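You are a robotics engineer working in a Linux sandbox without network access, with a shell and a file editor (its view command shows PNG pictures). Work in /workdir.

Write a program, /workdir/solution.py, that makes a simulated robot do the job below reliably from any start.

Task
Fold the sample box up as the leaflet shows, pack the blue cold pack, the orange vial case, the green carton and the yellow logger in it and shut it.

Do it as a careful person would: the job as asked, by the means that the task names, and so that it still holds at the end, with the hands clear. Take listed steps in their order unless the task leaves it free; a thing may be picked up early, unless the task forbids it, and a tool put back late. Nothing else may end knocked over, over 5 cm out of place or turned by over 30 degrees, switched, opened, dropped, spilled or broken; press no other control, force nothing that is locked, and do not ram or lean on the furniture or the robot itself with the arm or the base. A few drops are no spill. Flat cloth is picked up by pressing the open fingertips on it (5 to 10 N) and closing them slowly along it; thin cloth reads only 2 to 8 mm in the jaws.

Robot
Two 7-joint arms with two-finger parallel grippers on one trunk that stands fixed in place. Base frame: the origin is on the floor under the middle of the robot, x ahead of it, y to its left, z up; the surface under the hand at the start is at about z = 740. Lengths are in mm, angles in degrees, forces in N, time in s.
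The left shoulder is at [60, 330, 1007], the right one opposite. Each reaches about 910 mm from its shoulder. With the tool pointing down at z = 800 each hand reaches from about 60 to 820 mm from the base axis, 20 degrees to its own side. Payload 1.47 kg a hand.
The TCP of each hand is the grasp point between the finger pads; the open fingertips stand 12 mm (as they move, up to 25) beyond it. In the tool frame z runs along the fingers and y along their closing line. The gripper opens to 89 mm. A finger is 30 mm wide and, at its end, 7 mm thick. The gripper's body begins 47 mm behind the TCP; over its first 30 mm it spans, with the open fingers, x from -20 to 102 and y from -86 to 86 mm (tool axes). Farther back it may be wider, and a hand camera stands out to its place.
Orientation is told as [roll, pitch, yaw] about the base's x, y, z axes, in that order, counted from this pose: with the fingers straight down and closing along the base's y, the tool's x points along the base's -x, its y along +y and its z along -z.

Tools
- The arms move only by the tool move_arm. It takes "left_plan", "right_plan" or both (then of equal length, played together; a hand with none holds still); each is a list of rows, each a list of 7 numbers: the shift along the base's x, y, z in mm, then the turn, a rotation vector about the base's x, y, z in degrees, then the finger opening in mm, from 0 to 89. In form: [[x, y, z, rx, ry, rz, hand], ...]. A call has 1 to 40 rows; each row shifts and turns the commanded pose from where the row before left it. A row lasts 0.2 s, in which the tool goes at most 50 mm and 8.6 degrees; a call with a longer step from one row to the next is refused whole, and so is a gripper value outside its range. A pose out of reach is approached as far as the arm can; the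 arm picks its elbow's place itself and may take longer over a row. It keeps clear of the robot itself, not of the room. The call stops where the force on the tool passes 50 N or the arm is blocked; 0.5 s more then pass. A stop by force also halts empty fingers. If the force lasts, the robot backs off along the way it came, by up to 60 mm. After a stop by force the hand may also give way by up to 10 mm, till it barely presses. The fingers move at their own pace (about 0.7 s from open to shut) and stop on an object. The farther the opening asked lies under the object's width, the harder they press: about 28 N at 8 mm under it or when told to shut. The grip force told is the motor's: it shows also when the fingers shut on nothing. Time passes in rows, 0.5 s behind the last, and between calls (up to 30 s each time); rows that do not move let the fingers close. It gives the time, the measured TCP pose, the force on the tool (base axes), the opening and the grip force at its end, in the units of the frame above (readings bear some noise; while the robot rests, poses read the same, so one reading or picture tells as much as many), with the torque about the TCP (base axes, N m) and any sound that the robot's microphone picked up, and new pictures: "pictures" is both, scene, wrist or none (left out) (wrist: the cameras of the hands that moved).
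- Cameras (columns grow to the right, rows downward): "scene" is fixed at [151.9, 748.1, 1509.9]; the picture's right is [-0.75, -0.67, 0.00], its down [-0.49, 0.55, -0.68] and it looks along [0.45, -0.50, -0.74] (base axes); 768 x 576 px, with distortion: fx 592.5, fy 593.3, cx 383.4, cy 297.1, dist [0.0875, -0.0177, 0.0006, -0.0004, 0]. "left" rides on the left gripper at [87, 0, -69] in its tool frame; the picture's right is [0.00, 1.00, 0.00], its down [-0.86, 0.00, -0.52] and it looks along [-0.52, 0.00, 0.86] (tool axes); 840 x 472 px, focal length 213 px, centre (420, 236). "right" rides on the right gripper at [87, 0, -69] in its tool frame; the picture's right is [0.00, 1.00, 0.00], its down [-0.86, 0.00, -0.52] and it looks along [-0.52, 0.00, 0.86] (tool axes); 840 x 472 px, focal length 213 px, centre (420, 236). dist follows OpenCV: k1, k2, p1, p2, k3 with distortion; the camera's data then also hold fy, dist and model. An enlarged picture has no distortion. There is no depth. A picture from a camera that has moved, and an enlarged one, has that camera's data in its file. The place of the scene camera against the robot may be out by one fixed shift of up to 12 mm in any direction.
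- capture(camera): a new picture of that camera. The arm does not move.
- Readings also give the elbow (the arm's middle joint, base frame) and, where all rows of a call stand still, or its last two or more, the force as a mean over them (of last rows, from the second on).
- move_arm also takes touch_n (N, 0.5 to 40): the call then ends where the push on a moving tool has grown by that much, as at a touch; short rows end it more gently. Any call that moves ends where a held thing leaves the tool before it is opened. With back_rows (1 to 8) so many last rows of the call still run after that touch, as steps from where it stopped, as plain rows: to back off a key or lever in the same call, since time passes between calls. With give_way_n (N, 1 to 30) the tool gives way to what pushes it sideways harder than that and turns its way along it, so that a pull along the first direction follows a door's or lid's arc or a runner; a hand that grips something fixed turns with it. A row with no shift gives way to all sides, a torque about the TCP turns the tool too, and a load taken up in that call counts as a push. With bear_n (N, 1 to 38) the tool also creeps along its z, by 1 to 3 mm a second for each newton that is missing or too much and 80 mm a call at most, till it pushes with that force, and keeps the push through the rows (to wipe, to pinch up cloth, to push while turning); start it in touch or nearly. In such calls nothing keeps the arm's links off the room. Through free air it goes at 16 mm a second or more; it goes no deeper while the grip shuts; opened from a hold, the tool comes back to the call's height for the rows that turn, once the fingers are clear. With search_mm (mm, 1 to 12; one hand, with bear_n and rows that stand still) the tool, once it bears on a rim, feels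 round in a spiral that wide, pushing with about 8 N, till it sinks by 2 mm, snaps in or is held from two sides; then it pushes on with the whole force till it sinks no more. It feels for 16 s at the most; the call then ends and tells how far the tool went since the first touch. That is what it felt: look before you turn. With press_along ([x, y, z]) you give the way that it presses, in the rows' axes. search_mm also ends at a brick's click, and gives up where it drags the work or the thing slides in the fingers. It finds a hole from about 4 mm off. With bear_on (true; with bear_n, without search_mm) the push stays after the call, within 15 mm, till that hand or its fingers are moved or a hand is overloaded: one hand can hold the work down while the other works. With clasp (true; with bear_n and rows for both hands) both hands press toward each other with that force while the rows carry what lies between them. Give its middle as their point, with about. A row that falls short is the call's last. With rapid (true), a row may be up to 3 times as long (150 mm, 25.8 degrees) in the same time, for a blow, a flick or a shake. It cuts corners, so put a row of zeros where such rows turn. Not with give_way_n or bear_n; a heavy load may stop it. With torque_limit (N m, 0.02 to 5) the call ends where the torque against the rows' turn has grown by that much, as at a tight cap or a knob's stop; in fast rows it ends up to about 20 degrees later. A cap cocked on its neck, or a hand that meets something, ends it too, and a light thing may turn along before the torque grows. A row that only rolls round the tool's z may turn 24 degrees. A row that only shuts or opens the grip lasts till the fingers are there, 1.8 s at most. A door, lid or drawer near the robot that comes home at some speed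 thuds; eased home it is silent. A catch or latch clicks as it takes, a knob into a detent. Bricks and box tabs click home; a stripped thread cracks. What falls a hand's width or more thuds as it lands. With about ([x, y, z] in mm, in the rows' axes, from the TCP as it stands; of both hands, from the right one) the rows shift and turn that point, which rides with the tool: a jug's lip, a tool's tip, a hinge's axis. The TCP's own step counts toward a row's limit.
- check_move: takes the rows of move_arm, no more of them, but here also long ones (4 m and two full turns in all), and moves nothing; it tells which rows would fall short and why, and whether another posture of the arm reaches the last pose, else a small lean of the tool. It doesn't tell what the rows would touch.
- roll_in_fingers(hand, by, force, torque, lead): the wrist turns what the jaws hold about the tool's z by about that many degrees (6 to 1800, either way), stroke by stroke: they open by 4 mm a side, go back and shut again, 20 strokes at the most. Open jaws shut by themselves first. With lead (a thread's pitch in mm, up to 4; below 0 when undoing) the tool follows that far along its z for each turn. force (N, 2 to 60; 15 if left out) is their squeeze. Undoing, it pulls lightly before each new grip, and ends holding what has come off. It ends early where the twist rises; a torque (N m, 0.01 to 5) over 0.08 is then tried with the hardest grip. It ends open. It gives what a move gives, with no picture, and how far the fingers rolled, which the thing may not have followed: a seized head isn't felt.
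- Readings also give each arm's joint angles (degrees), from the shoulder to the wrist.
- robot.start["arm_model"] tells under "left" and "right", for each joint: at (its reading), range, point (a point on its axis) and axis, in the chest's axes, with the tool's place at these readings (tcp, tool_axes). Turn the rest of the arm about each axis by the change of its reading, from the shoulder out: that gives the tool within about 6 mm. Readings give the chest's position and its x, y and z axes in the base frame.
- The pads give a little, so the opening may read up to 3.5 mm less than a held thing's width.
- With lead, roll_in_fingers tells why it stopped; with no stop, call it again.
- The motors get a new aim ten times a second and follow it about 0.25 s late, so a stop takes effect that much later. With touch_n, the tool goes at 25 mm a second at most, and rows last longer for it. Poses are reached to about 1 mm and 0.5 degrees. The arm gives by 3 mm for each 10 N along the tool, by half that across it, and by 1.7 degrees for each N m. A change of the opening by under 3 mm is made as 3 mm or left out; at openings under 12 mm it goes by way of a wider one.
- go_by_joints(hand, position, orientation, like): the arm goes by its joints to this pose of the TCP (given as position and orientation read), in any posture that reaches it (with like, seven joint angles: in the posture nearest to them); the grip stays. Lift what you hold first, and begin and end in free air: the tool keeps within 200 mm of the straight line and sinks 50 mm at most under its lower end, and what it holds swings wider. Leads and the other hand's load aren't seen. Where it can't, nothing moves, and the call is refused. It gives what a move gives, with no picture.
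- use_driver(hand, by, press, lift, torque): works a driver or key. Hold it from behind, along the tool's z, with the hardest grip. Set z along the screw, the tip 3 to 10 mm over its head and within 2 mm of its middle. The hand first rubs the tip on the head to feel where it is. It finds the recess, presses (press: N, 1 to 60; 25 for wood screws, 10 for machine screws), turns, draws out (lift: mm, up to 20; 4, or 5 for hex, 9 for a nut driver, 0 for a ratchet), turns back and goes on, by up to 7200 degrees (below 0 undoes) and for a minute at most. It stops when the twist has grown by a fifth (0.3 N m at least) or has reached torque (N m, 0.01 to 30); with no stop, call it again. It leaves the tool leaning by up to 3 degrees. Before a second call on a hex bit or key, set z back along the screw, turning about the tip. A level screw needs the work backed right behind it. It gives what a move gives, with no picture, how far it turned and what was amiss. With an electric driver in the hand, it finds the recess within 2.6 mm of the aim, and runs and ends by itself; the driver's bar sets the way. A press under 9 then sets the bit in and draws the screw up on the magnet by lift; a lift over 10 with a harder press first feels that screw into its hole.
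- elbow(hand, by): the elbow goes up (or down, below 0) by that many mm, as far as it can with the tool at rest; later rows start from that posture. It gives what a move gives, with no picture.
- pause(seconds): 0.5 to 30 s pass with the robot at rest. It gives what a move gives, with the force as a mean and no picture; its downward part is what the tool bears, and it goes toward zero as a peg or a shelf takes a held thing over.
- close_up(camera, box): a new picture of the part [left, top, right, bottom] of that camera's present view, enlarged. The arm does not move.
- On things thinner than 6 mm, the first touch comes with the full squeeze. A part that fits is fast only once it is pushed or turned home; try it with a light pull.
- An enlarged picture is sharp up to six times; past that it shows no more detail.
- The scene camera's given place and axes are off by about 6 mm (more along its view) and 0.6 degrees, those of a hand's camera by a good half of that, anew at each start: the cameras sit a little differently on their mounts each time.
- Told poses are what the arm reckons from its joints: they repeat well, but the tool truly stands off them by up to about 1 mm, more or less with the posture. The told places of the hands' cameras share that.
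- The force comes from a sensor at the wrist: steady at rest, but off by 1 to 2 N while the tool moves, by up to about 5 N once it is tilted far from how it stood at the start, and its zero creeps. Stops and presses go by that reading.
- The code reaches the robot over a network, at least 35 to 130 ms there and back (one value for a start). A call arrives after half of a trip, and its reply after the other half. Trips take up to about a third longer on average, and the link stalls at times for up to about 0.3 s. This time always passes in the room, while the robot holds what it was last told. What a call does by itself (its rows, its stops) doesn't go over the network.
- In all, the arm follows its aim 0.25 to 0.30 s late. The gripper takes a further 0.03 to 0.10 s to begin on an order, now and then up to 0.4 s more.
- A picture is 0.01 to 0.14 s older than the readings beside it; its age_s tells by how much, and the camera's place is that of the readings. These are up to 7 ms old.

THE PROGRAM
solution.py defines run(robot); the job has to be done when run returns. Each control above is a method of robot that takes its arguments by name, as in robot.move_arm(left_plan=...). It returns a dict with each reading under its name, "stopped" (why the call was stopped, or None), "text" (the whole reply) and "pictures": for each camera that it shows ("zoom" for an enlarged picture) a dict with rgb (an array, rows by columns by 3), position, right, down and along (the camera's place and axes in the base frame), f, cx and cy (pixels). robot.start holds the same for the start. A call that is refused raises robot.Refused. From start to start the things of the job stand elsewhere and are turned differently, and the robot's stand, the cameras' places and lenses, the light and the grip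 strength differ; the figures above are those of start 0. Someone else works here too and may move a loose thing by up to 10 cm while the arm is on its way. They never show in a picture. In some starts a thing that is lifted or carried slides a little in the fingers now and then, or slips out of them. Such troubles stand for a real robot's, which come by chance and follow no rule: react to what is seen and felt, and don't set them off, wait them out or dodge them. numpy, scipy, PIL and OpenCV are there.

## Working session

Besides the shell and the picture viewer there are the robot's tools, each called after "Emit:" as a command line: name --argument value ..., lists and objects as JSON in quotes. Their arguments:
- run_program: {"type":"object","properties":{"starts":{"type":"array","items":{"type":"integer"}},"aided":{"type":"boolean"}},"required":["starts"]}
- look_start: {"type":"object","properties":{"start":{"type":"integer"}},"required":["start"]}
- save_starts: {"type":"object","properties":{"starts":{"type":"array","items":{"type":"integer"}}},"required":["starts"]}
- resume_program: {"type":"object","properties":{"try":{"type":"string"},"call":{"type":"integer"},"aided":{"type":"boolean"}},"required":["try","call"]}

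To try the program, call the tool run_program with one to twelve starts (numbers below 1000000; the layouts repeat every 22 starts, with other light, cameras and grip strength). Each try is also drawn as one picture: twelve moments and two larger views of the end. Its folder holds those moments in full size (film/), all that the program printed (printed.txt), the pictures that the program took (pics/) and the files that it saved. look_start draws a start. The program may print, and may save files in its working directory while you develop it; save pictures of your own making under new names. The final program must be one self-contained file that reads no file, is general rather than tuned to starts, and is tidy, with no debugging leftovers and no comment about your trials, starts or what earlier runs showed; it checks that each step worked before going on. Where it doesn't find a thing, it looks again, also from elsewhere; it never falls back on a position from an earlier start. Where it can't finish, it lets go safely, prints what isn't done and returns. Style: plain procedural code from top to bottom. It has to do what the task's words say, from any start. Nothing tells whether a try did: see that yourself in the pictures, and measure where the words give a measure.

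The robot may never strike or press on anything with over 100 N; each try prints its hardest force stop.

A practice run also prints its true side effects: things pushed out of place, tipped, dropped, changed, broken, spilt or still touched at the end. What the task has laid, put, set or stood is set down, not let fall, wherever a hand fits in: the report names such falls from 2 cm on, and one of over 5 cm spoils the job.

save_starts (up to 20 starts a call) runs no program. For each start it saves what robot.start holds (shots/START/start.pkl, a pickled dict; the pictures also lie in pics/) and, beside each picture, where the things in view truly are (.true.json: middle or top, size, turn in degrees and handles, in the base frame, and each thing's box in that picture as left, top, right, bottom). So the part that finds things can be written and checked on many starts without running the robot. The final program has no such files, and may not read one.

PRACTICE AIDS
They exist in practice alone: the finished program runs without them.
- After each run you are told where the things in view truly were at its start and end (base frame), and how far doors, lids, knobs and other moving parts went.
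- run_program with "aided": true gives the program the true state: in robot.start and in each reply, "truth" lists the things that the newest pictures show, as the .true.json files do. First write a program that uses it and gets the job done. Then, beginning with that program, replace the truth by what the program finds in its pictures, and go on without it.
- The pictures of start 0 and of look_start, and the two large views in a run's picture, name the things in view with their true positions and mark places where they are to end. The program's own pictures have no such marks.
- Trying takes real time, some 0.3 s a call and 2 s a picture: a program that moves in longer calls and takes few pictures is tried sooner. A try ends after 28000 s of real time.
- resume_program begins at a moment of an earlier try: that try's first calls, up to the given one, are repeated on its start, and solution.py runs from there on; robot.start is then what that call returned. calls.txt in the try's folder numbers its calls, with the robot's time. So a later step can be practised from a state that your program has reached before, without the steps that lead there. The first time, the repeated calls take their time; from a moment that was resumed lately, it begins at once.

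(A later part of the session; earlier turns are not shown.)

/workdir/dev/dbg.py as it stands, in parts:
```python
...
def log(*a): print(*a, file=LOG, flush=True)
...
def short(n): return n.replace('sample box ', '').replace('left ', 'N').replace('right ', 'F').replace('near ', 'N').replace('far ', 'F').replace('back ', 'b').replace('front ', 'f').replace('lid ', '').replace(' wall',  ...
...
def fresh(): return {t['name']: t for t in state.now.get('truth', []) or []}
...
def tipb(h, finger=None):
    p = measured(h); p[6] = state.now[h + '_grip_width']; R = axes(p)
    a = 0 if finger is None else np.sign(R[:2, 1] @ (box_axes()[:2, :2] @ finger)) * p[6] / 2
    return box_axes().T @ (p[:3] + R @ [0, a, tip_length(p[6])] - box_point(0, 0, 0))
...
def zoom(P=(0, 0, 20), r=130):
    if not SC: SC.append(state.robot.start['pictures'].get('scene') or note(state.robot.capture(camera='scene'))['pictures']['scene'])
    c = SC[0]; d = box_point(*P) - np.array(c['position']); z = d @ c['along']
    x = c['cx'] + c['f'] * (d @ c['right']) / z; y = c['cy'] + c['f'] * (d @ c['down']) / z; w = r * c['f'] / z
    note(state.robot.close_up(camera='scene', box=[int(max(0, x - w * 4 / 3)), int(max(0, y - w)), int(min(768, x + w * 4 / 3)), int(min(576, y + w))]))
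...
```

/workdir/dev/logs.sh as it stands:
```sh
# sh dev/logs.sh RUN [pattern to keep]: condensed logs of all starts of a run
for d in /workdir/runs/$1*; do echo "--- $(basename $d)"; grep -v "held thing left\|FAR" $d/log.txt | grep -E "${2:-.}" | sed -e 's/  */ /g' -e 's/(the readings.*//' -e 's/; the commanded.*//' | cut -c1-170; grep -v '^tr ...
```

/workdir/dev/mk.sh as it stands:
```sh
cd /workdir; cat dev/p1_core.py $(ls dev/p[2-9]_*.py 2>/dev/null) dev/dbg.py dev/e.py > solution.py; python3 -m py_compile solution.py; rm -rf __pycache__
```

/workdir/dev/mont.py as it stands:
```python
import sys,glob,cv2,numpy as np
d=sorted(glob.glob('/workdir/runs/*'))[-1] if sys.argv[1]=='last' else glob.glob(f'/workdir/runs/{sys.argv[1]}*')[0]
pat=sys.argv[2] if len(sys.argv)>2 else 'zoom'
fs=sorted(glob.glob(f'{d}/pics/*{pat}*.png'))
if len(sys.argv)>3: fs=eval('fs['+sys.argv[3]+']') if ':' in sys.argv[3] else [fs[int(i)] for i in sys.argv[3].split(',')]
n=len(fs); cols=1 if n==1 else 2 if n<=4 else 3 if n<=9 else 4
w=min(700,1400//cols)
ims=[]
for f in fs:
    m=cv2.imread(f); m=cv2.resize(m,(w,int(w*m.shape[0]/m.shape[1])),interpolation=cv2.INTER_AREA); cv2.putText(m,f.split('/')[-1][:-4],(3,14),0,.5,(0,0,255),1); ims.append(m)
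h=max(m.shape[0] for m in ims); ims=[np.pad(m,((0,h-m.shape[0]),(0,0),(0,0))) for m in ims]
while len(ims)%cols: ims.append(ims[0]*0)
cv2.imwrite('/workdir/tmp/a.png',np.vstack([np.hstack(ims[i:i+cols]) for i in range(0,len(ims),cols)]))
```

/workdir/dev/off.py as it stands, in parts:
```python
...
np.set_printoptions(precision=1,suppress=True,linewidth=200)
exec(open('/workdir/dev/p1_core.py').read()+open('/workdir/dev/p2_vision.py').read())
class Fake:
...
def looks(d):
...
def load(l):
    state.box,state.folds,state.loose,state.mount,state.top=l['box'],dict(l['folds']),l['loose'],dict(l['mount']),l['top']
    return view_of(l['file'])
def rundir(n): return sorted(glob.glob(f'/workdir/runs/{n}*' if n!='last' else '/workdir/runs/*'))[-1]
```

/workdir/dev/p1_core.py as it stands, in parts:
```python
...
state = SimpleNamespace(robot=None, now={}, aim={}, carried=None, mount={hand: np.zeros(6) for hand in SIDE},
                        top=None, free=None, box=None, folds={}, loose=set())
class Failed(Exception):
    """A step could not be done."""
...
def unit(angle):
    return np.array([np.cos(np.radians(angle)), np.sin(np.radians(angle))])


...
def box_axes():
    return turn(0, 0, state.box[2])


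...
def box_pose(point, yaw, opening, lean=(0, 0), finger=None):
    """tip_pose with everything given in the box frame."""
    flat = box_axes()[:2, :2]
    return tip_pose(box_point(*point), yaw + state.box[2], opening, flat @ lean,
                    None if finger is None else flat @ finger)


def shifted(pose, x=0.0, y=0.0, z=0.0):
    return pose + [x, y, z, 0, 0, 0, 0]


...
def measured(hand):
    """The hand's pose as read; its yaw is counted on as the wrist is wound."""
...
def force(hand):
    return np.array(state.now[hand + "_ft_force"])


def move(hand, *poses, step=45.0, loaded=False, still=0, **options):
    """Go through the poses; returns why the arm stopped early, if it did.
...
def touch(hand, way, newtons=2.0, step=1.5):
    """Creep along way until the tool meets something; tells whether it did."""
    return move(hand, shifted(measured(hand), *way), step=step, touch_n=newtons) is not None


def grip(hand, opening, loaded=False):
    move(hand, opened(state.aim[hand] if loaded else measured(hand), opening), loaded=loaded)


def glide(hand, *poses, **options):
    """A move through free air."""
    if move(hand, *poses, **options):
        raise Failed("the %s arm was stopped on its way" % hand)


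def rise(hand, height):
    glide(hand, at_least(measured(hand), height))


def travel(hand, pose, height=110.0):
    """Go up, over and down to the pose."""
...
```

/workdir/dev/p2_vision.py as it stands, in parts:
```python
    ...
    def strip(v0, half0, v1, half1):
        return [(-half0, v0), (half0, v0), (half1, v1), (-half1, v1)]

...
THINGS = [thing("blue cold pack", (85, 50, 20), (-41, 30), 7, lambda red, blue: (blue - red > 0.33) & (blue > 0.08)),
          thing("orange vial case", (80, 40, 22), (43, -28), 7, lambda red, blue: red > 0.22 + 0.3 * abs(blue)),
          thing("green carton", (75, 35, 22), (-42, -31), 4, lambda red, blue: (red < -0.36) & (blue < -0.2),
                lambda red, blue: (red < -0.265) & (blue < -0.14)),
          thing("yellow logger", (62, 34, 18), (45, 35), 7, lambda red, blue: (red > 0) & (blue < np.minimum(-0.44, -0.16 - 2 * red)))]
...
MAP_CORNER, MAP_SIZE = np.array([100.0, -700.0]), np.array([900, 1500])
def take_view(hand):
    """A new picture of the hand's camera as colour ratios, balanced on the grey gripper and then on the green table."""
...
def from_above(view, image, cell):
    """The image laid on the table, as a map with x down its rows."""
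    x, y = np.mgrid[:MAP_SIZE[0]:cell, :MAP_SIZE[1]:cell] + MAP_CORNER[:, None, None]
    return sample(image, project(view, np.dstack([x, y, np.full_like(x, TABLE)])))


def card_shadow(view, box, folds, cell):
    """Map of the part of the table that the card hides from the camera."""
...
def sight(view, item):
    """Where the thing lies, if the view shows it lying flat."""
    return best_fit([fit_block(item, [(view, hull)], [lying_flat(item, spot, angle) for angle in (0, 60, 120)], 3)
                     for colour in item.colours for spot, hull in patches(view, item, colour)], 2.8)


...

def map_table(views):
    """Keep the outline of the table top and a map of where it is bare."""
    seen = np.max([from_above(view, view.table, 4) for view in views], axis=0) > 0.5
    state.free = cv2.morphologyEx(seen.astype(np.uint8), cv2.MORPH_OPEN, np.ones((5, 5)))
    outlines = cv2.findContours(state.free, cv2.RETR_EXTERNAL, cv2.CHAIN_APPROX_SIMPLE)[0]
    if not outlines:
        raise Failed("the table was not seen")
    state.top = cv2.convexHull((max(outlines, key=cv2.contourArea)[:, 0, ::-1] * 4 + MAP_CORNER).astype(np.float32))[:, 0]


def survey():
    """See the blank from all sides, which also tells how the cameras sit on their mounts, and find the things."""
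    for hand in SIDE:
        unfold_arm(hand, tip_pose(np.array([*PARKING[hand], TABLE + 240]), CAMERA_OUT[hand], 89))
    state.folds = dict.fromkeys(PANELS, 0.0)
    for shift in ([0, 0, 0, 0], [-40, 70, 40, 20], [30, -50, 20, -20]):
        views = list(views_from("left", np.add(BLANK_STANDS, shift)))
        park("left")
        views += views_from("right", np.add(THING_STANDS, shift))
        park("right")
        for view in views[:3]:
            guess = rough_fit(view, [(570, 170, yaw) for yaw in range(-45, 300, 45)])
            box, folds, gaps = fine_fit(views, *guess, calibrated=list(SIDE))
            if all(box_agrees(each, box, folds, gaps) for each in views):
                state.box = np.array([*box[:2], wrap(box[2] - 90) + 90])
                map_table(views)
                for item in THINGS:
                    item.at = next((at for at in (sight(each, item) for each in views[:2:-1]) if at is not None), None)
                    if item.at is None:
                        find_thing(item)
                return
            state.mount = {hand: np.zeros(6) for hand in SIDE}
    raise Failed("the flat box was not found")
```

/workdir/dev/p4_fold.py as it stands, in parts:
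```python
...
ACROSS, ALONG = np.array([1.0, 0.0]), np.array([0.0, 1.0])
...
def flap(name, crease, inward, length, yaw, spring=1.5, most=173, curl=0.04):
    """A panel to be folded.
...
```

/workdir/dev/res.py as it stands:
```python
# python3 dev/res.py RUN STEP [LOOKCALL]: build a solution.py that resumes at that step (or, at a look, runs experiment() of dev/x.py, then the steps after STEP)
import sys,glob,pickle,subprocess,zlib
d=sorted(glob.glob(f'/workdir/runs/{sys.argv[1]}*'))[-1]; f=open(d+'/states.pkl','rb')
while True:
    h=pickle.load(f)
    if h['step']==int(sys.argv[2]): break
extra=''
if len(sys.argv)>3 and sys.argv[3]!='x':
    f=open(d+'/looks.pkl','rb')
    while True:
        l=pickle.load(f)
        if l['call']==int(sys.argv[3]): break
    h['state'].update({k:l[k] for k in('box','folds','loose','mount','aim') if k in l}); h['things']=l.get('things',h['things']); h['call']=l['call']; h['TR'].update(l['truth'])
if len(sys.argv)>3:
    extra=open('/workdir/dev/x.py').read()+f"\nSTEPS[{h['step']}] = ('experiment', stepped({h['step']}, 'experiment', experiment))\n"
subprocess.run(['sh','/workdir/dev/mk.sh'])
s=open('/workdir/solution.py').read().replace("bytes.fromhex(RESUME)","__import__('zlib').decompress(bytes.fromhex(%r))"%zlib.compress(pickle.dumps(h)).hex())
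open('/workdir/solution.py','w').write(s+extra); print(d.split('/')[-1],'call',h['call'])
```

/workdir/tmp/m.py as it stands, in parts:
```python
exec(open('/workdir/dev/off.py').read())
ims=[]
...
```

View /workdir/tmp/a.png

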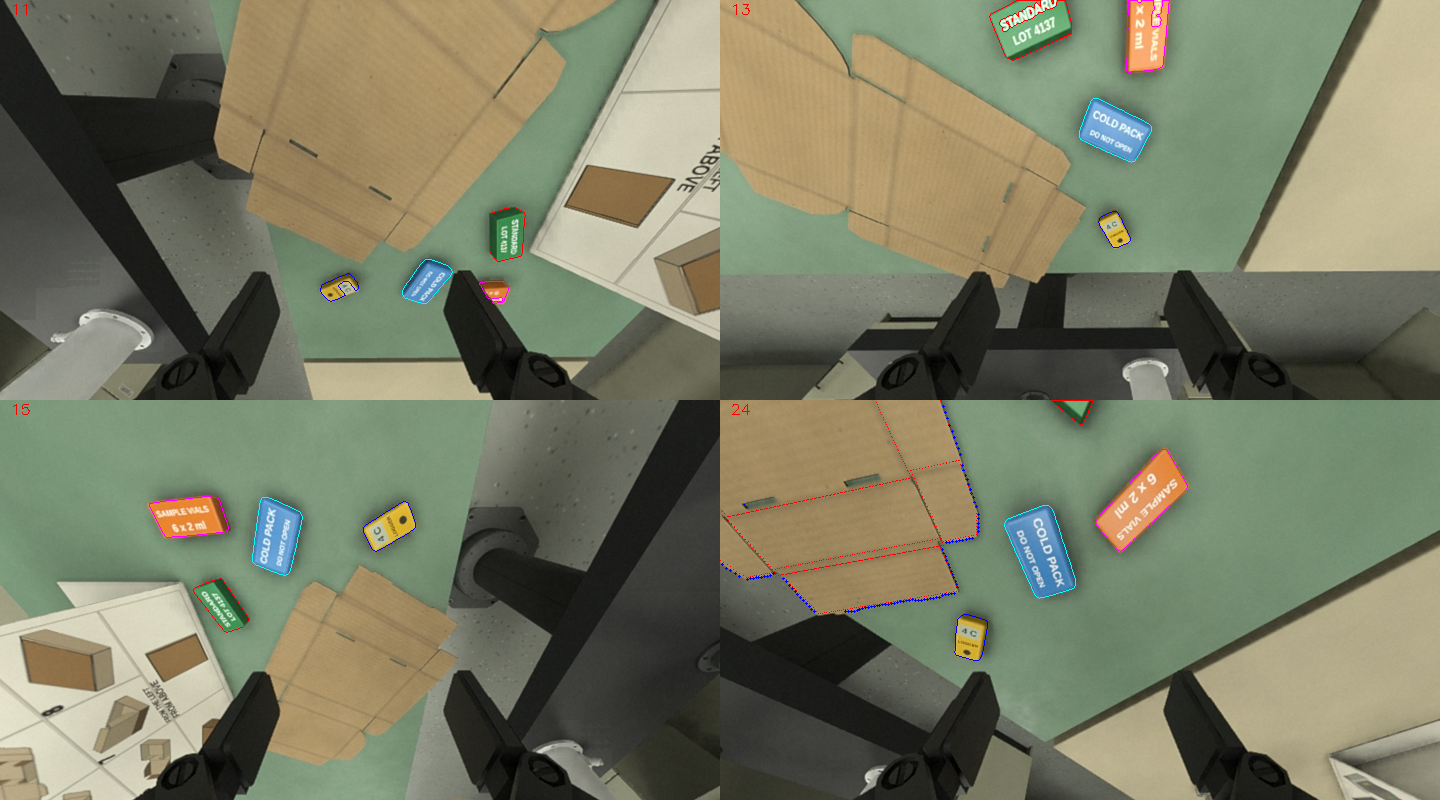

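```bash
cd /workdir && python3 - <<'E'
p='/workdir/dev/p2_vision.py'; s=open(p).read()
a=s.index('def map_table'); b=s.index('def survey')
s=s[:a]+'''def map_table(views):
    """Keep a map of where the table is bare, and the outline of the top that the blank lies on."""
    seen = np.max([from_above(view, view.table, 4) for view in views], axis=0) > 0.5
    state.free = cv2.morphologyEx(seen.astype(np.uint8), cv2.MORPH_OPEN, np.ones((5, 5)))
    blank = cv2.dilate(card_shadow(views[0], state.box, state.folds, 4), np.ones((7, 7)))
    parts = cv2.connectedComponents(state.free | blank)[1]
    cells = np.argwhere(state.free * (parts == parts[blank > 0][0]))
    if len(cells) < 1000:
        raise Failed("the table was not seen")
    state.top = cv2.convexHull((cells * 4 + MAP_CORNER).astype(np.float32))[:, 0]


'''+s[b:]
open(p,'w').write(s)
exec(open('/workdir/dev/off.py').read())
for d in sorted(glob.glob('/workdir/runs/063*')+glob.glob('/workdir/runs/053*')+glob.glob('/workdir/runs/052*')):
    L=looks(d); ks=sorted(L)
    views=[load(L[k]) for k in ks[:6]]
    l=L[ks[6]]; load(l); old=state.top
    map_table(views)
    print(d[-11:], 'old', old.min(0), old.max(0), 'new', state.top.min(0), state.top.max(0), [sight(views[4],t) is not None for t in THINGS])
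E
```

```text
/052_start1 old [ 372. -452.] [996. 736.] new [ 372. -452.] [996. 736.] [True, True, True, True]
052_start11 old [ 416. -500.] [996. 172.] new [ 416. -500.] [996. 692.] [True, True, False, True]
052_start17 old [ 372. -296.] [996. 796.] new [ 372. -296.] [996. 796.] [True, True, True, True]
/052_start5 old [ 368. -300.] [996. 288.] new [ 368. -300.] [996. 796.] [False, True, True, True]
/052_start7 old [ 372. -448.] [996. 740.] new [ 372. -448.] [996. 740.] [True, True, True, True]
/052_start9 old [ 372. -348.] [996. 796.] new [ 372. -348.] [996. 796.] [True, True, True, True]
053_start25 old [ 324. -396.] [996. 788.] new [ 324. -396.] [996. 788.] [True, True, True, True]
053_start26 old [ 368. -396.] [996. 788.] new [ 368. -396.] [996. 788.] [False, True, True, True]
053_start28 old [ 468. -448.] [996. 736.] new [ 468. -448.] [996. 736.] [False, True, True, False]
053_start30 old [ 320. -400.] [996. 792.] new [ 320. -400.] [996. 792.] [True, True, True, True]
053_start32 old [ 372. -496.] [996. 700.] new [ 372. -496.] [996. 700.] [False, True, True, True]
053_start34 old [ 420. -396.] [996. 776.] new [ 420. -396.] [996. 776.] [True, True, True, True]
063_start46 old [ 420. -448.] [996. 736.] new [ 420. -448.] [996. 736.] [True, True, True, True]
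063_start55 old [ 424. -492.] [996. 172.] new [ 424. -492.] [996. 692.] [True, True, False, True]
063_start58 old [ 372. -400.] [996. 316.] new [ 372. -400.] [996. 792.] [True, False, True, True]
063_start59 old [ 424. -496.] [996. 204.] new [ 420. -496.] [996. 696.] [True, False, True, True]
063_start60 old [420. 128.] [996. 740.] new [ 420. -448.] [996. 740.] [True, False, False, True]
063_start62 old [ 372. -504.] [996. 208.] new [ 372. -504.] [996. 696.] [True, False, True, True]
```

```bash
cd /workdir && for d in runs/063_start{46,55,58,59,62} runs/053_start{25,26,28,32,34} runs/052*; do echo $(basename $d) $(grep -E "roll_inner|SOUND" $d/log.txt | grep -v thud | sed 's/  */ /g; s/NbE.*NS/NS/; s/FbE.*FS/FS/; s/.*g30//' | cut -c1-70) '|' $(sed -n '/== 4 /,/== 5 /p' $d/log.txt | grep look | tail -2 | sed 's/.*err//; s/  */ /g' | cut -c1-18); done; sed -n 133,163p runs/063_start62/calls.txt | tr '\n' ';'
```

```text
063_start46 f90 inner99 NS90 FS90 top80 SOUND 166 heard: click, click | FAR 179 right 750 [ 0.2 -0.2 -0.3]
063_start55 f90 inner100 NS90 FS89 top79 SOUND 165 heard: click, click | FAR 177 right 752 [-0.1 -0.1 0. ]
063_start58 f90 inner100 NS90 FS89 top79 SOUND 166 heard: click, click | FAR 178 right 756 [ 2.4 -0.1 0.2]
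063_start59 f90 inner99 NS90 FS90 top80 SOUND 152 heard: click, click | FAR 165 right 754 [0.5 0.4 0.1]
063_start62 f90 inner109 NS90 FS89 top69 | FAR 161 right 757 [ 2.9 -0.1 0.3]
053_start25 f90 inner101 NS90 FS90 top78 SOUND 161 heard: click, click | [ 0.6 -1.6 -0.1] F [ 0.1 -1.1 0. ]
053_start26 f90 inner100 NS90 FS89 top80 SOUND 185 heard: click, click | [-0.5 -0.8 -0.2] F [ 0.6 0.5 -0.1]
053_start28 f90 inner100 NS90 FS89 top79 SOUND 171 heard: click, click | [-1.7 -0.9 -0.5] F [-1.4 -0.4 -0.3]
053_start32 f90 inner100 NS90 FS89 top79 SOUND 184 heard: click, click | [-0.6 -1.3 0.3] FS [0. 0.5 0.2]
053_start34 f90 inner99 NS90 FS90 top80 SOUND 152 heard: click, click | [-0.4 -1.3 -0.2] F [ 0.2 -0.8 0.1]
052_start1 f90 inner100 NS90 FS89 top79 SOUND 135 heard: click, click | [ 1.2 -1.2 0.3] FS [ 1.9 -1.1 0.1]
052_start11 | [ 0. 24.2 0.2] FS8 FAILED look_at_box
052_start17 f90 inner101 NS90 FS89 top78 SOUND 174 heard: click, click | [-0.8 0.3 0.2] FS8 [ 0.7 -0.1 -0.1]
052_start5 f90 inner100 NS90 FS89 top79 SOUND 145 heard: click, click | [-0.6 -1.7 -0.2] F [-0.1 -1.1 0.1]
052_start7 f90 inner102 NS90 FS89 top77 SOUND 137 heard: click, click | [-1.1 -1.1 -0.1] F [-0.4 -0.1 0.2]
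052_start9 f90 inner100 NS90 FS89 top79 SOUND 153 heard: click, click | [ 0.3 -0.1 0. ] FS [0.4 0.8 0. ]
133 291.6 s move_arm;134 295.6 s move_arm;135 296.6 s move_arm;136 297.6 s move_arm;137 298.6 s move_arm;138 299.8 s move_arm;139 300.9 s move_arm;140 302.5 s move_arm;141 304.1 s move_arm;142 305.5 s move_arm;143 307.3 s move_arm;144 308.9 s move_arm;145 310.3 s move_arm;146 311.2 s move_arm;147 312.4 s move_arm;148 313.7 s move_arm;149 316.7 s move_arm;150 318.3 s move_arm;151 319.1 s move_arm;152 320.2 s move_arm;153 322.8 s move_arm;154 324.4 s move_arm;155 325.2 s move_arm;156 326.5 s move_arm;157 329.5 s move_arm;158 331.1 s move_arm;159 331.9 s move_arm;160 334.3 s move_arm;161 335.8 s move_arm;162 335.8 s capture;163 337.5 s move_arm;
```

```bash
cd /workdir && cat > dev/x.py <<'E'
def st(tag, z=False):
    if z: zoom((0, -70, 30), 110)
    take_view('right')
    log(tag, 'R', tipb('right'), 'F', box_axes().T @ force('right'), ' '.join(f"{short(n)}{t['now']:.1f}" for n, t in sorted(fresh().items()) if short(n) in ('f', 'top', 'inner', 'NS', 'FS')))
def experiment():
    state.aim['right'] = measured('right')
    st('start', 1)
    for u in (0, -55, 55):
      travel("right", box_pose((u, -76, 70), -180, 0), height=0)
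      touch("right", (0, 0, -20), 4); st('touch %d' % u)
      for n in (20, 27, 34):
        r = move("right", still=5, bear_n=n, press_along=[0, 0, -1]); log(state.now['text'][-0:].split('\n')[-1][:150]); st('press %d %d' % (u, n))
      rise("right", 95); st('up')
    st('end', 1)
    raise Failed('end')
E
python3 dev/res.py 063_start62 5 132
```

```text
063_start62 call 132
```

Emit:
resume_program --try "063_start62" --call 147 --aided true

```text
start 62: the program ran to its end; ended at 348 s after 43 calls; force stops 0; side effects: none; picture: runs/065_start62/film.png
truly, at the start (base frame, mm): sample box middle [639.0, 51.0, 741.0], turned 29.0 degrees; blue cold pack middle [565.0, -183.0, 750.0], turned -19.0 degrees; sample box inside top [638.0, 53.0, 743.0], turned 29.0 degrees; orange vial case middle [515.0, -317.0, 751.0], turned -120.0 degrees; green carton middle [734.0, -221.0, 751.0], turned 93.0 degrees; yellow logger middle [616.0, -257.0, 749.0], turned 88.0 degrees; sample box left back ear middle [475.0, 83.0, 741.0], turned to 0.0 degrees (shut 90.0, open 0.0); sample box left lid wing middle [432.0, 182.0, 741.0], turned to 0.0 degrees (shut 90.0, open 0.0); sample box left side middle [527.0, -11.0, 741.0], turned to 0.0 degrees (shut 90.0, open 0.0); sample box back wall middle [586.0, 146.0, 741.0], turned to -0.0 degrees (shut 90.0, open 0.0); sample box lid middle [536.0, 236.0, 741.0], turned to 0.0 degrees (shut 90.0, open 0.0); sample box left front ear middle [579.0, -105.0, 741.0], turned to -0.0 degrees (shut 90.0, open 0.0); sample box lid flap middle [489.0, 322.0, 741.0], turned to 0.0 degrees (shut 90.0, open 0.0); sample box right back ear middle [699.0, 208.0, 741.0], turned to 0.0 degrees (shut 90.0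, open 0.0); sample box front wall middle [691.0, -43.0, 741.0], turned to -0.0 degrees (shut 90.0, open 0.0); sample box right lid wing middle [637.0, 296.0, 741.0], turned to 0.0 degrees (shut 90.0, open 0.0)
truly, at the end (base frame, mm): sample box middle [549.0, 230.0, 742.0], turned 1.0 degrees; blue cold pack middle [565.0, -183.0, 750.0], turned -19.0 degrees; sample box inside top [549.0, 232.0, 743.0], turned 1.0 degrees; orange vial case middle [515.0, -317.0, 751.0], turned -120.0 degrees; green carton middle [734.0, -221.0, 751.0], turned 93.0 degrees; yellow logger middle [616.0, -257.0, 749.0], turned 88.0 degrees; sample box inner wall middle [550.0, 144.0, 795.0], turned to 65.1 degrees (shut 90.0, open 0.0); sample box wall top middle [551.0, 117.0, 787.0], turned to 51.9 degrees (shut 90.0, open 0.0); sample box right front ear middle [624.0, 153.0, 769.0], turned to 90.1 degrees (shut 90.0, open 0.0); sample box front wall middle [551.0, 132.0, 763.0], turned to 52.2 degrees (shut 90.0, open 0.0); sample box left back ear middle [476.0, 307.0, 768.0], turned to 90.6 degrees (shut 90.0, open 0.0); sample box right back ear middle [621.0, 309.0, 769.0], turned to 90.5 degrees (shut 90.0, open 0.0); sample box right side middle [652.0, 232.0, 768.0], turned to 87.8 degrees (shut 90.0, open 0.0); sample box back wall middle [547.0, 339.0, 742.0], turned to 0.1 degrees (shut 90.0, open 0.0); sample box left front ear middle [478.0, 152.0, 768.0], turned to 91.5 degrees (shut 90.0, open 0.0); sample box left side middle [448.0, 229.0, 768.0], turned to 90.3 degrees (shut 90.0, open 0.0)
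truly, parts that move: sample box left back ear turns from 90 (shut) to 0 (open) degrees: 0 at the start, -66.8 to 157.9 on the way, 90.6 at the end; sample box left lid wing turns from 90 (shut) to 0 (open) degrees: 0 at the start, 0 to 0 on the way, 0 at the end; sample box left side turns from 90 (shut) to 0 (open) degrees: 0 at the start, 0 to 157.3 on the way, 90.3 at the end; sample box back wall turns from 90 (shut) to 0 (open) degrees: -0 at the start, -0 to 1.5 on the way, 0.1 at the end; sample box lid turns from 90 (shut) to 0 (open) degrees: 0 at the start, 0 to 0 on the way, -0 at the end; sample box left front ear turns from 90 (shut) to 0 (open) degrees: -0 at the start, -66.9 to 157.8 on the way, 91.5 at the end; sample box lid flap turns from 90 (shut) to 0 (open) degrees: 0 at the start, 0 to 0 on the way, 0 at the end; sample box right back ear turns from 90 (shut) to 0 (open) degrees: 0 at the start, -27.9 to 158.2 on the way, 90.5 at the end
Stopped: end. Not done: experiment; fold the lid's wings and flap; raise the back wall; pack the things; shut the lid.
```

```bash
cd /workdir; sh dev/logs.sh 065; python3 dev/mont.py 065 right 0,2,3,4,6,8
```

```text
--- 065_start62
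 TEXT 134 4.67 times; it has an f, cx and cy of its own
start R [ 1.5 -78.8 76.2] F [-0.1 0.5 0.3] f89.8 inner109.2 NS90.2 FS88.9
touch 0 R [ -0.3 -76.5 57.6] F [ 0.1 -0.4 0.5] f89.8 inner109.1 NS90.2 FS88.8
chest axes: [[1.0, 0.0, 0.001], [0.0, 1.0, 0.0005], [-0.001, -0.0005, 1.0]]
press 0 20 R [ 0.6 -73.9 55.8] F [-4.8 -4.6 18.5] f90.5 inner109.7 NS90.2 FS88.7
chest axes: [[1.0, 0.0, 0.0013], [0.0, 1.0, 0.0007], [-0.0013, -0.0007, 1.0]]
press 0 27 R [ 0.7 -73.7 55.5] F [-9.9 -9.5 27.5] f90.5 inner109.7 NS90.2 FS88.7
chest axes: [[1.0, 0.0, 0.0014], [0.0, 1.0, 0.0007], [-0.0014, -0.0007, 1.0]]
press 0 34 R [ 0.7 -73.6 55.3] F [-12.8 -11.1 33.8] f90.5 inner109.7 NS90.2 FS88.7
up R [ 1.4 -74.3 56. ] F [-2.4 -2.6 14.4] f90.2 inner109.3 NS90.2 FS88.3
touch -55 R [-56.2 -77. 57.6] F [-0.2 0. 0.2] f89.8 inner108.3 NS90.1 FS88.3
chest axes: [[1.0, 0.0, 0.0011], [0.0, 1.0, 0.0006], [-0.0011, -0.0006, 1.0]]
press -55 20 R [-56. -75.7 56.7] F [-8. -8.1 20.7] f90.5 inner109.0 NS90.1 FS88.3
chest axes: [[1.0, 0.0, 0.0013], [0.0, 1.0, 0.0007], [-0.0013, -0.0007, 1.0]]
press -55 27 R [-55.9 -75.6 56.7] F [-11.3 -11.7 28.1] f90.6 inner109.0 NS90.1 FS88.3
chest axes: [[1.0, 0.0, 0.0014], [0.0, 1.0, 0.0008], [-0.0014, -0.0008, 1.0]]
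press -55 34 R [-55.8 -75.5 56.6] F [-13.8 -14.7 34.1] f90.6 inner109.0 NS90.1 FS88.3
up R [-55.8 -76. 56.8] F [-5.1 -5.8 15.2] f90.5 inner108.9 NS90.1 FS88.3
touch 55 R [ 54.3 -77.3 56.6] F [-0.2 -0.1 0.9] f52.5 inner65.2 NS90.1 FS90.1
chest axes: [[1.0, 0.0, 0.0011], [0.0, 1.0, 0.0005], [-0.0011, -0.0005, 1.0]]
press 55 20 R [ 55.1 -75.4 55.9] F [-5.7 -4.5 18.3] f53.6 inner65.3 NS90.1 FS90.1
chest axes: [[1.0, 0.0, 0.0013], [0.0, 1.0, 0.0006], [-0.0013, -0.0006, 1.0]]
press 55 27 R [ 55. -74.1 55.9] F [-9.2 -6.5 26.5] f55.1 inner66.8 NS90.0 FS90.1
chest axes: [[1.0, 0.0, 0.0014], [0.0, 1.0, 0.0007], [-0.0014, -0.0007, 1.0]]
press 55 34 R [ 55.2 -72.4 55.3] F [-11.7 -7.5 32.8] f57.0 inner68.8 NS90.2 FS90.2
up R [ 55.2 -72.9 55.7] F [-2.7 0.1 16. ] f56.5 inner68.7 NS90.2 FS90.2
 TEXT 169 4.67 times; it has an f, cx and cy of its own
end R [ 55.2 -72.9 55.7] F [-2.7 0.1 16. ] f56.5 inner68.7 NS90.2 FS90.2
FAILED experiment:1478 end
Stopped: end. Not done: experiment; fold the lid's wings and flap; raise the back wall; pack the things; shut the lid.
```

View /workdir/tmp/a.png

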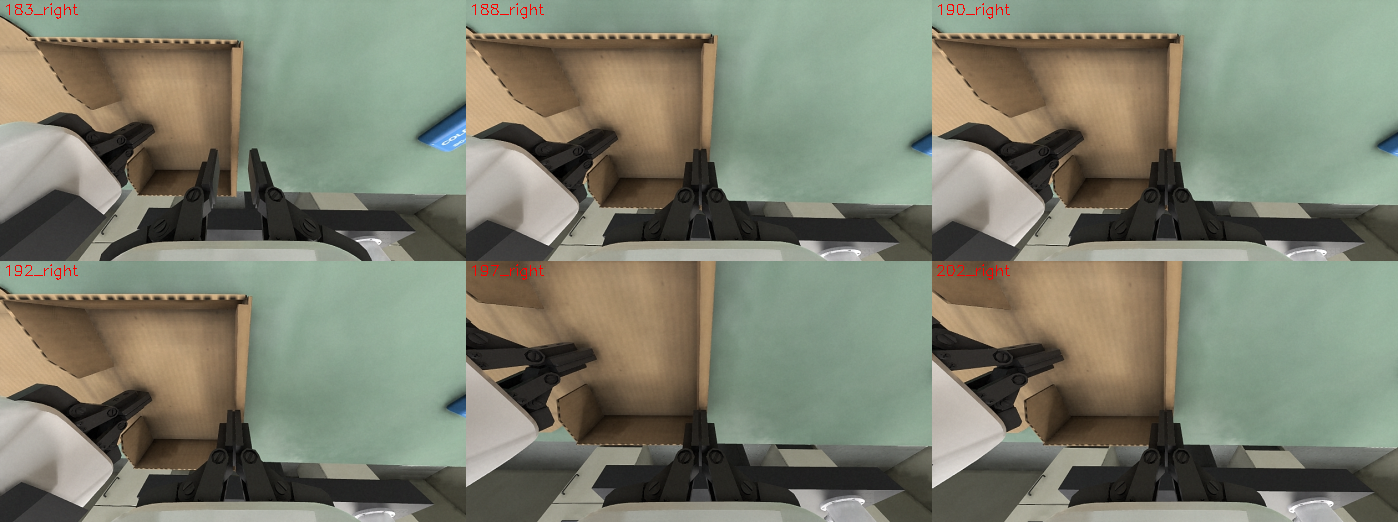

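```bash
cd /workdir && python3 - <<'E'
exec(open('/workdir/dev/off.py').read())
def dump(d,k):
    L=looks(rundir(d)); l=L[k] if k in L else L[sorted(L)[k]]
    print(d,l['call'],l['box'])
    for n,t in l['truth'].items():
        if any(w in n for w in('inner','top','front','side')) or n=='sample box':
            print('  ',n[11:],{k:v for k,v in t.items() if k not in('name','box','shut','open','kind','size')})
dump('065',0)
dump('063_start59',165+1)
E
python3 dev/mont.py 065 zoom
```

```text
065 135 [549.5 239.6   1.5]
    {'centre': [548.0, 238.0, 741.0], 'yaw': 1.0, 'tilt': 0, 'foot_top_z': [740.0, 743.0]}
   inside {'top': [548.0, 240.0, 743.0], 'yaw': 1.0}
   wall top {'centre': [549.0, 160.0, 796.0], 'moves': 'turns', 'axis': [-1.0, -0.02, 0.0], 'pivot': [550.0, 157.0, 795.0], 'now': 69.4, 'shut_open': [90.0, 0.0]}
   inner wall {'centre': [549.0, 164.0, 771.0], 'handles': [[549.0, 164.0, 753.0]], 'moves': 'turns', 'axis': [-1.0, -0.02, 0.0], 'pivot': [549.0, 163.0, 797.0], 'now': 109.2, 'shut_open': [90.0, 0.0]}
   front wall {'centre': [549.0, 157.0, 768.0], 'moves': 'turns', 'axis': [-1.0, -0.02, 0.0], 'pivot': [549.0, 157.0, 742.0], 'now': 89.8, 'shut_open': [90.0, 0.0]}
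   right front ear {'centre': [622.0, 161.0, 769.0], 'handles': [[599.0, 160.0, 765.0]], 'moves': 'turns', 'axis': [-0.02, 0.0, -1.0], 'pivot': [651.0, 162.0, 769.0], 'now': 89.6, 'shut_open': [90.0, 0.0]}
   left front ear {'centre': [477.0, 159.0, 768.0], 'handles': [[500.0, 159.0, 757.0]], 'moves': 'turns', 'axis': [0.0, 0.0, 1.0], 'pivot': [448.0, 158.0, 769.0], 'now': 89.6, 'shut_open': [90.0, 0.0]}
   left side {'centre': [447.0, 237.0, 768.0], 'moves': 'turns', 'axis': [-0.02, 1.0, 0.0], 'pivot': [447.0, 237.0, 741.0], 'now': 90.2, 'shut_open': [90.0, 0.0]}
   right side {'centre': [650.0, 240.0, 768.0], 'moves': 'turns', 'axis': [0.02, -1.0, 0.0], 'pivot': [650.0, 240.0, 741.0], 'now': 88.9, 'shut_open': [90.0, 0.0]}
063_start59 166 [548.8 237.4   1.5]
    {'centre': [548.0, 237.0, 741.0], 'yaw': 1.0, 'tilt': 0, 'foot_top_z': [740.0, 743.0]}
   inside {'top': [548.0, 239.0, 743.0], 'yaw': 1.0}
   wall top {'centre': [550.0, 158.0, 794.0], 'moves': 'turns', 'axis': [-1.0, -0.02, 0.0], 'pivot': [550.0, 155.0, 794.0], 'now': 91.2, 'shut_open': [90.0, 0.0]}
   inner wall {'centre': [550.0, 162.0, 768.0], 'handles': [[550.0, 163.0, 750.0]], 'moves': 'turns', 'axis': [-1.0, -0.02, 0.0], 'pivot': [550.0, 162.0, 794.0], 'now': 88.0, 'shut_open': [90.0, 0.0]}
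   front wall {'centre': [550.0, 155.0, 768.0], 'moves': 'turns', 'axis': [-1.0, -0.02, 0.0], 'pivot': [550.0, 155.0, 741.0], 'now': 89.5, 'shut_open': [90.0, 0.0]}
   left front ear {'centre': [478.0, 157.0, 768.0], 'handles': [[501.0, 157.0, 757.0]], 'moves': 'turns', 'axis': [0.0, 0.0, 1.0], 'pivot': [449.0, 157.0, 769.0], 'now': 89.6, 'shut_open': [90.0, 0.0]}
   right front ear {'centre': [622.0, 160.0, 768.0], 'handles': [[600.0, 159.0, 764.0]], 'moves': 'turns', 'axis': [-0.01, 0.0, -1.0], 'pivot': [652.0, 161.0, 769.0], 'now': 89.6, 'shut_open': [90.0, 0.0]}
   left side {'centre': [447.0, 235.0, 768.0], 'moves': 'turns', 'axis': [-0.02, 1.0, 0.0], 'pivot': [447.0, 235.0, 741.0], 'now': 90.3, 'shut_open': [90.0, 0.0]}
   right side {'centre': [650.0, 239.0, 768.0], 'moves': 'turns', 'axis': [0.02, -1.0, 0.0], 'pivot': [650.0, 239.0, 741.0], 'now': 89.6, 'shut_open': [90.0, 0.0]}
```

View /workdir/tmp/a.png

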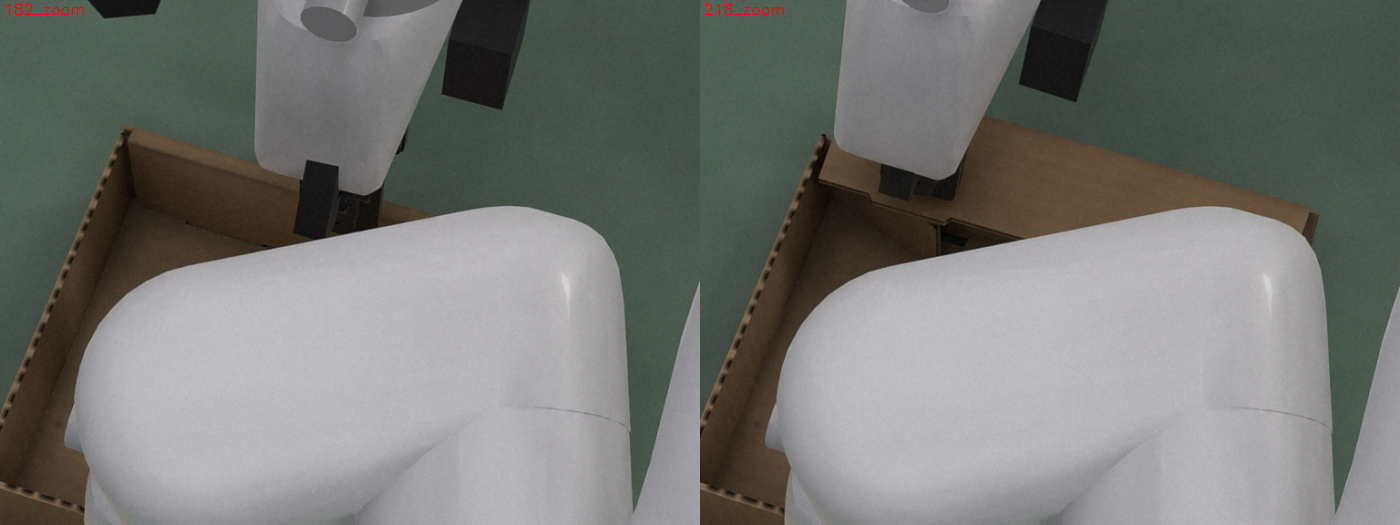

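```bash
cd /workdir && for d in runs/063_start{46,55,58,59,62} runs/053_start{25,26,28,32,34} runs/052_start{1,17,5,7,9}; do a=$(grep -B8 roll_inner $d/log.txt | grep -o "look#[0-9]*" | tail -1 | tr -dc 0-9); b=$(grep roll_inner $d/log.txt | grep -o "^#[0-9]*" | tr -dc 0-9); echo -n "$(basename $d):$((b-a)) "; done; cat > dev/x.py <<'E'
def st(tag):
    take_view('right'); A = {short(n).strip(): t['now'] for n, t in fresh().items() if 'now' in t}
    f, t, i = (A.get(k, np.nan) for k in ('f', 'top', 'inner'))
    b = np.array([-81.5, 1.5]) + 53 * unit(180 - f) + 7 * unit(180 - f - t) + 54.5 * unit(180 - f - t - i)
    log(tag, 'R', tipb('right'), 'F', box_axes().T @ force('right'), 'g%.1f' % state.now['right_grip_width'], f'f{f:.1f} t{t:.1f} i{i:.1f} tab{b[0]:.2f},{b[1]:.2f}')
def press():
    grip("right", 30); st('open')
    rise("right", 100)
    travel("right", box_pose((0, -76, 70), -180, 0), height=0)
    touch("right", (0, 0, -20), 4); st('touch')
    move("right", still=5, bear_n=20, press_along=[0, 0, -1]); st('press')
    rise("right", 115); st('up')
def experiment():
    part = flap("front wall", (0, -81.5), ALONG, 111, -180, spring=0, most=92, curl=0.2)
    state.aim['right'] = measured('right')
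    st('start')
    glide('right', box_pose((0, -77.5, 70), -180, 30), box_pose((0, -77.5, 20), -180, 30)); st('down')
    grip('right', 0); st('pinch')
    move("right", still=5, bear_n=15, press_along=[0, 0, -1]); st('bear15')
    move("right", still=5, bear_n=25, press_along=[0, 0, -1]); st('bear25')
    move('right', shifted(measured('right'), z=15)); st('unload')
    press()
    raise Failed('end')
E
python3 dev/res.py 063_start62 5 132
```

```text
063_start46:13 063_start55:15 063_start58:16 063_start59:13 063_start62:15 053_start25:14 053_start26:12 053_start28:17 053_start32:12 053_start34:13 052_start1:26 052_start17:24 052_start5:143 052_start7:26 052_start9:26 063_start62 call 132
```

Emit:
resume_program --try "063_start62" --call 147 --aided true

```text
start 62: the program ran to its end; ended at 340 s after 26 calls; force stops 0; side effects: none; picture: runs/066_start62/film.png
truly, at the start (base frame, mm): sample box middle [639.0, 51.0, 741.0], turned 29.0 degrees; blue cold pack middle [565.0, -183.0, 750.0], turned -19.0 degrees; sample box inside top [638.0, 53.0, 743.0], turned 29.0 degrees; orange vial case middle [515.0, -317.0, 751.0], turned -120.0 degrees; green carton middle [734.0, -221.0, 751.0], turned 93.0 degrees; yellow logger middle [616.0, -257.0, 749.0], turned 88.0 degrees; sample box left back ear middle [475.0, 83.0, 741.0], turned to 0.0 degrees (shut 90.0, open 0.0); sample box left lid wing middle [432.0, 182.0, 741.0], turned to 0.0 degrees (shut 90.0, open 0.0); sample box left side middle [527.0, -11.0, 741.0], turned to 0.0 degrees (shut 90.0, open 0.0); sample box back wall middle [586.0, 146.0, 741.0], turned to -0.0 degrees (shut 90.0, open 0.0); sample box lid middle [536.0, 236.0, 741.0], turned to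 0.0 degrees (shut 90.0, open 0.0); sample box left front ear middle [579.0, -105.0, 741.0], turned to -0.0 degrees (shut 90.0, open 0.0); sample box lid flap middle [489.0, 322.0, 741.0], turned to 0.0 degrees (shut 90.0, open 0.0); sample box right back ear middle [699.0, 208.0, 741.0], turned to 0.0 degrees (shut 90.0, open 0.0); sample box front wall middle [691.0, -43.0, 741.0], turned to -0.0 degrees (shut 90.0, open 0.0); sample box right lid wing middle [637.0, 296.0, 741.0], turned to 0.0 degrees (shut 90.0, open 0.0)
truly, at the end (base frame, mm): sample box middle [548.0, 239.0, 741.0], turned 1.0 degrees; blue cold pack middle [565.0, -183.0, 750.0], turned -19.0 degrees; sample box inside top [548.0, 240.0, 743.0], turned 1.0 degrees; orange vial case middle [515.0, -317.0, 751.0], turned -120.0 degrees; green carton middle [734.0, -221.0, 751.0], turned 93.0 degrees; yellow logger middle [616.0, -257.0, 749.0], turned 88.0 degrees; sample box wall top middle [550.0, 160.0, 795.0], turned to 85.5 degrees (shut 90.0, open 0.0); sample box inner wall middle [550.0, 164.0, 769.0], turned to 93.7 degrees (shut 90.0, open 0.0); sample box front wall middle [550.0, 157.0, 768.0], turned to 89.5 degrees (shut 90.0, open 0.0); sample box left back ear middle [475.0, 315.0, 768.0], turned to 90.6 degrees (shut 90.0, open 0.0); sample box right back ear middle [620.0, 318.0, 768.0], turned to 90.6 degrees (shut 90.0, open 0.0); sample box right front ear middle [622.0, 162.0, 768.0], turned to 89.6 degrees (shut 90.0, open 0.0); sample box left front ear middle [478.0, 159.0, 768.0], turned to 89.6 degrees (shut 90.0, open 0.0); sample box back wall middle [546.0, 347.0, 742.0], turned to 0.2 degrees (shut 90.0, open 0.0); sample box left side middle [447.0, 237.0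, 768.0], turned to 90.2 degrees (shut 90.0, open 0.0); sample box right side middle [650.0, 240.0, 768.0], turned to 89.0 degrees (shut 90.0, open 0.0)
truly, parts that move: sample box left back ear turns from 90 (shut) to 0 (open) degrees: 0 at the start, 0 to 90.6 on the way, 90.6 at the end; sample box left lid wing turns from 90 (shut) to 0 (open) degrees: 0 at the start, 0 to 0 on the way, 0 at the end; sample box left side turns from 90 (shut) to 0 (open) degrees: 0 at the start, 0 to 90.2 on the way, 90.2 at the end; sample box back wall turns from 90 (shut) to 0 (open) degrees: -0 at the start, -0 to 0.3 on the way, 0.2 at the end; sample box lid turns from 90 (shut) to 0 (open) degrees: 0 at the start, -0.3 to 0 on the way, -0.3 at the end; sample box left front ear turns from 90 (shut) to 0 (open) degrees: -0 at the start, -0 to 90.1 on the way, 89.6 at the end; sample box lid flap turns from 90 (shut) to 0 (open) degrees: 0 at the start, 0 to 0 on the way, 0 at the end; sample box right back ear turns from 90 (shut) to 0 (open) degrees: 0 at the start, 0 to 90.6 on the way, 90.6 at the end
Stopped: end. Not done: experiment; fold the lid's wings and flap; raise the back wall; pack the things; shut the lid.
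```

```bash
cd /workdir && sh dev/logs.sh 066
```

```text
--- 066_start62
start R [ 1.5 -78.8 76.2] F [-0.1 0.5 0.3] g30.4 f89.8 t69.4 i109.2 tab-73.62,2.51
down R [ -0.3 -77.8 19.6] F [-0.3 0.5 0. ] g30.4 f89.8 t69.4 i109.2 tab-73.62,2.51
pinch R [ -0. -80.4 17.9] F [-1.9 -5.1 2.4] g9.6 f90.0 t71.4 i108.7 tab-74.96,2.23
bear15 R [ 0.1 -80.1 17.8] F [ -8.2 -10.8 15.3] g9.2 f90.3 t71.9 i108.3 tab-75.03,2.14
 SOUND 140 heard: click, click
bear25 R [ 2. -79.7 14. ] F [ -8.4 -12.1 21.3] g9.2 f90.2 t79.6 i100.8 tab-75.00,1.24
unload R [ 2. -80. 14.] F [ 1.3 -3.4 1.9] g9.6 f89.7 t79.7 i100.7 tab-74.99,1.29
open R [ 1.6 -80.4 15.1] F [-0.1 0.1 0.1] g29.6 f89.6 t79.8 i99.4 tab-73.85,1.30
touch R [ -0.6 -76.4 56.6] F [-0. -0.1 0.9] g0.0 f89.6 t79.8 i99.4 tab-73.85,1.30
press R [ 0.5 -73.8 54.6] F [-5.9 -4.3 18.7] g0.0 f90.5 t84.9 i94.3 tab-73.77,0.56
up R [ -0.5 -75.8 73.2] F [-0.4 0.2 -1. ] g0.0 f89.5 t85.5 i93.7 tab-73.75,0.62
FAILED experiment:1486 end
Stopped: end. Not done: experiment; fold the lid's wings and flap; raise the back wall; pack the things; shut the lid.
```

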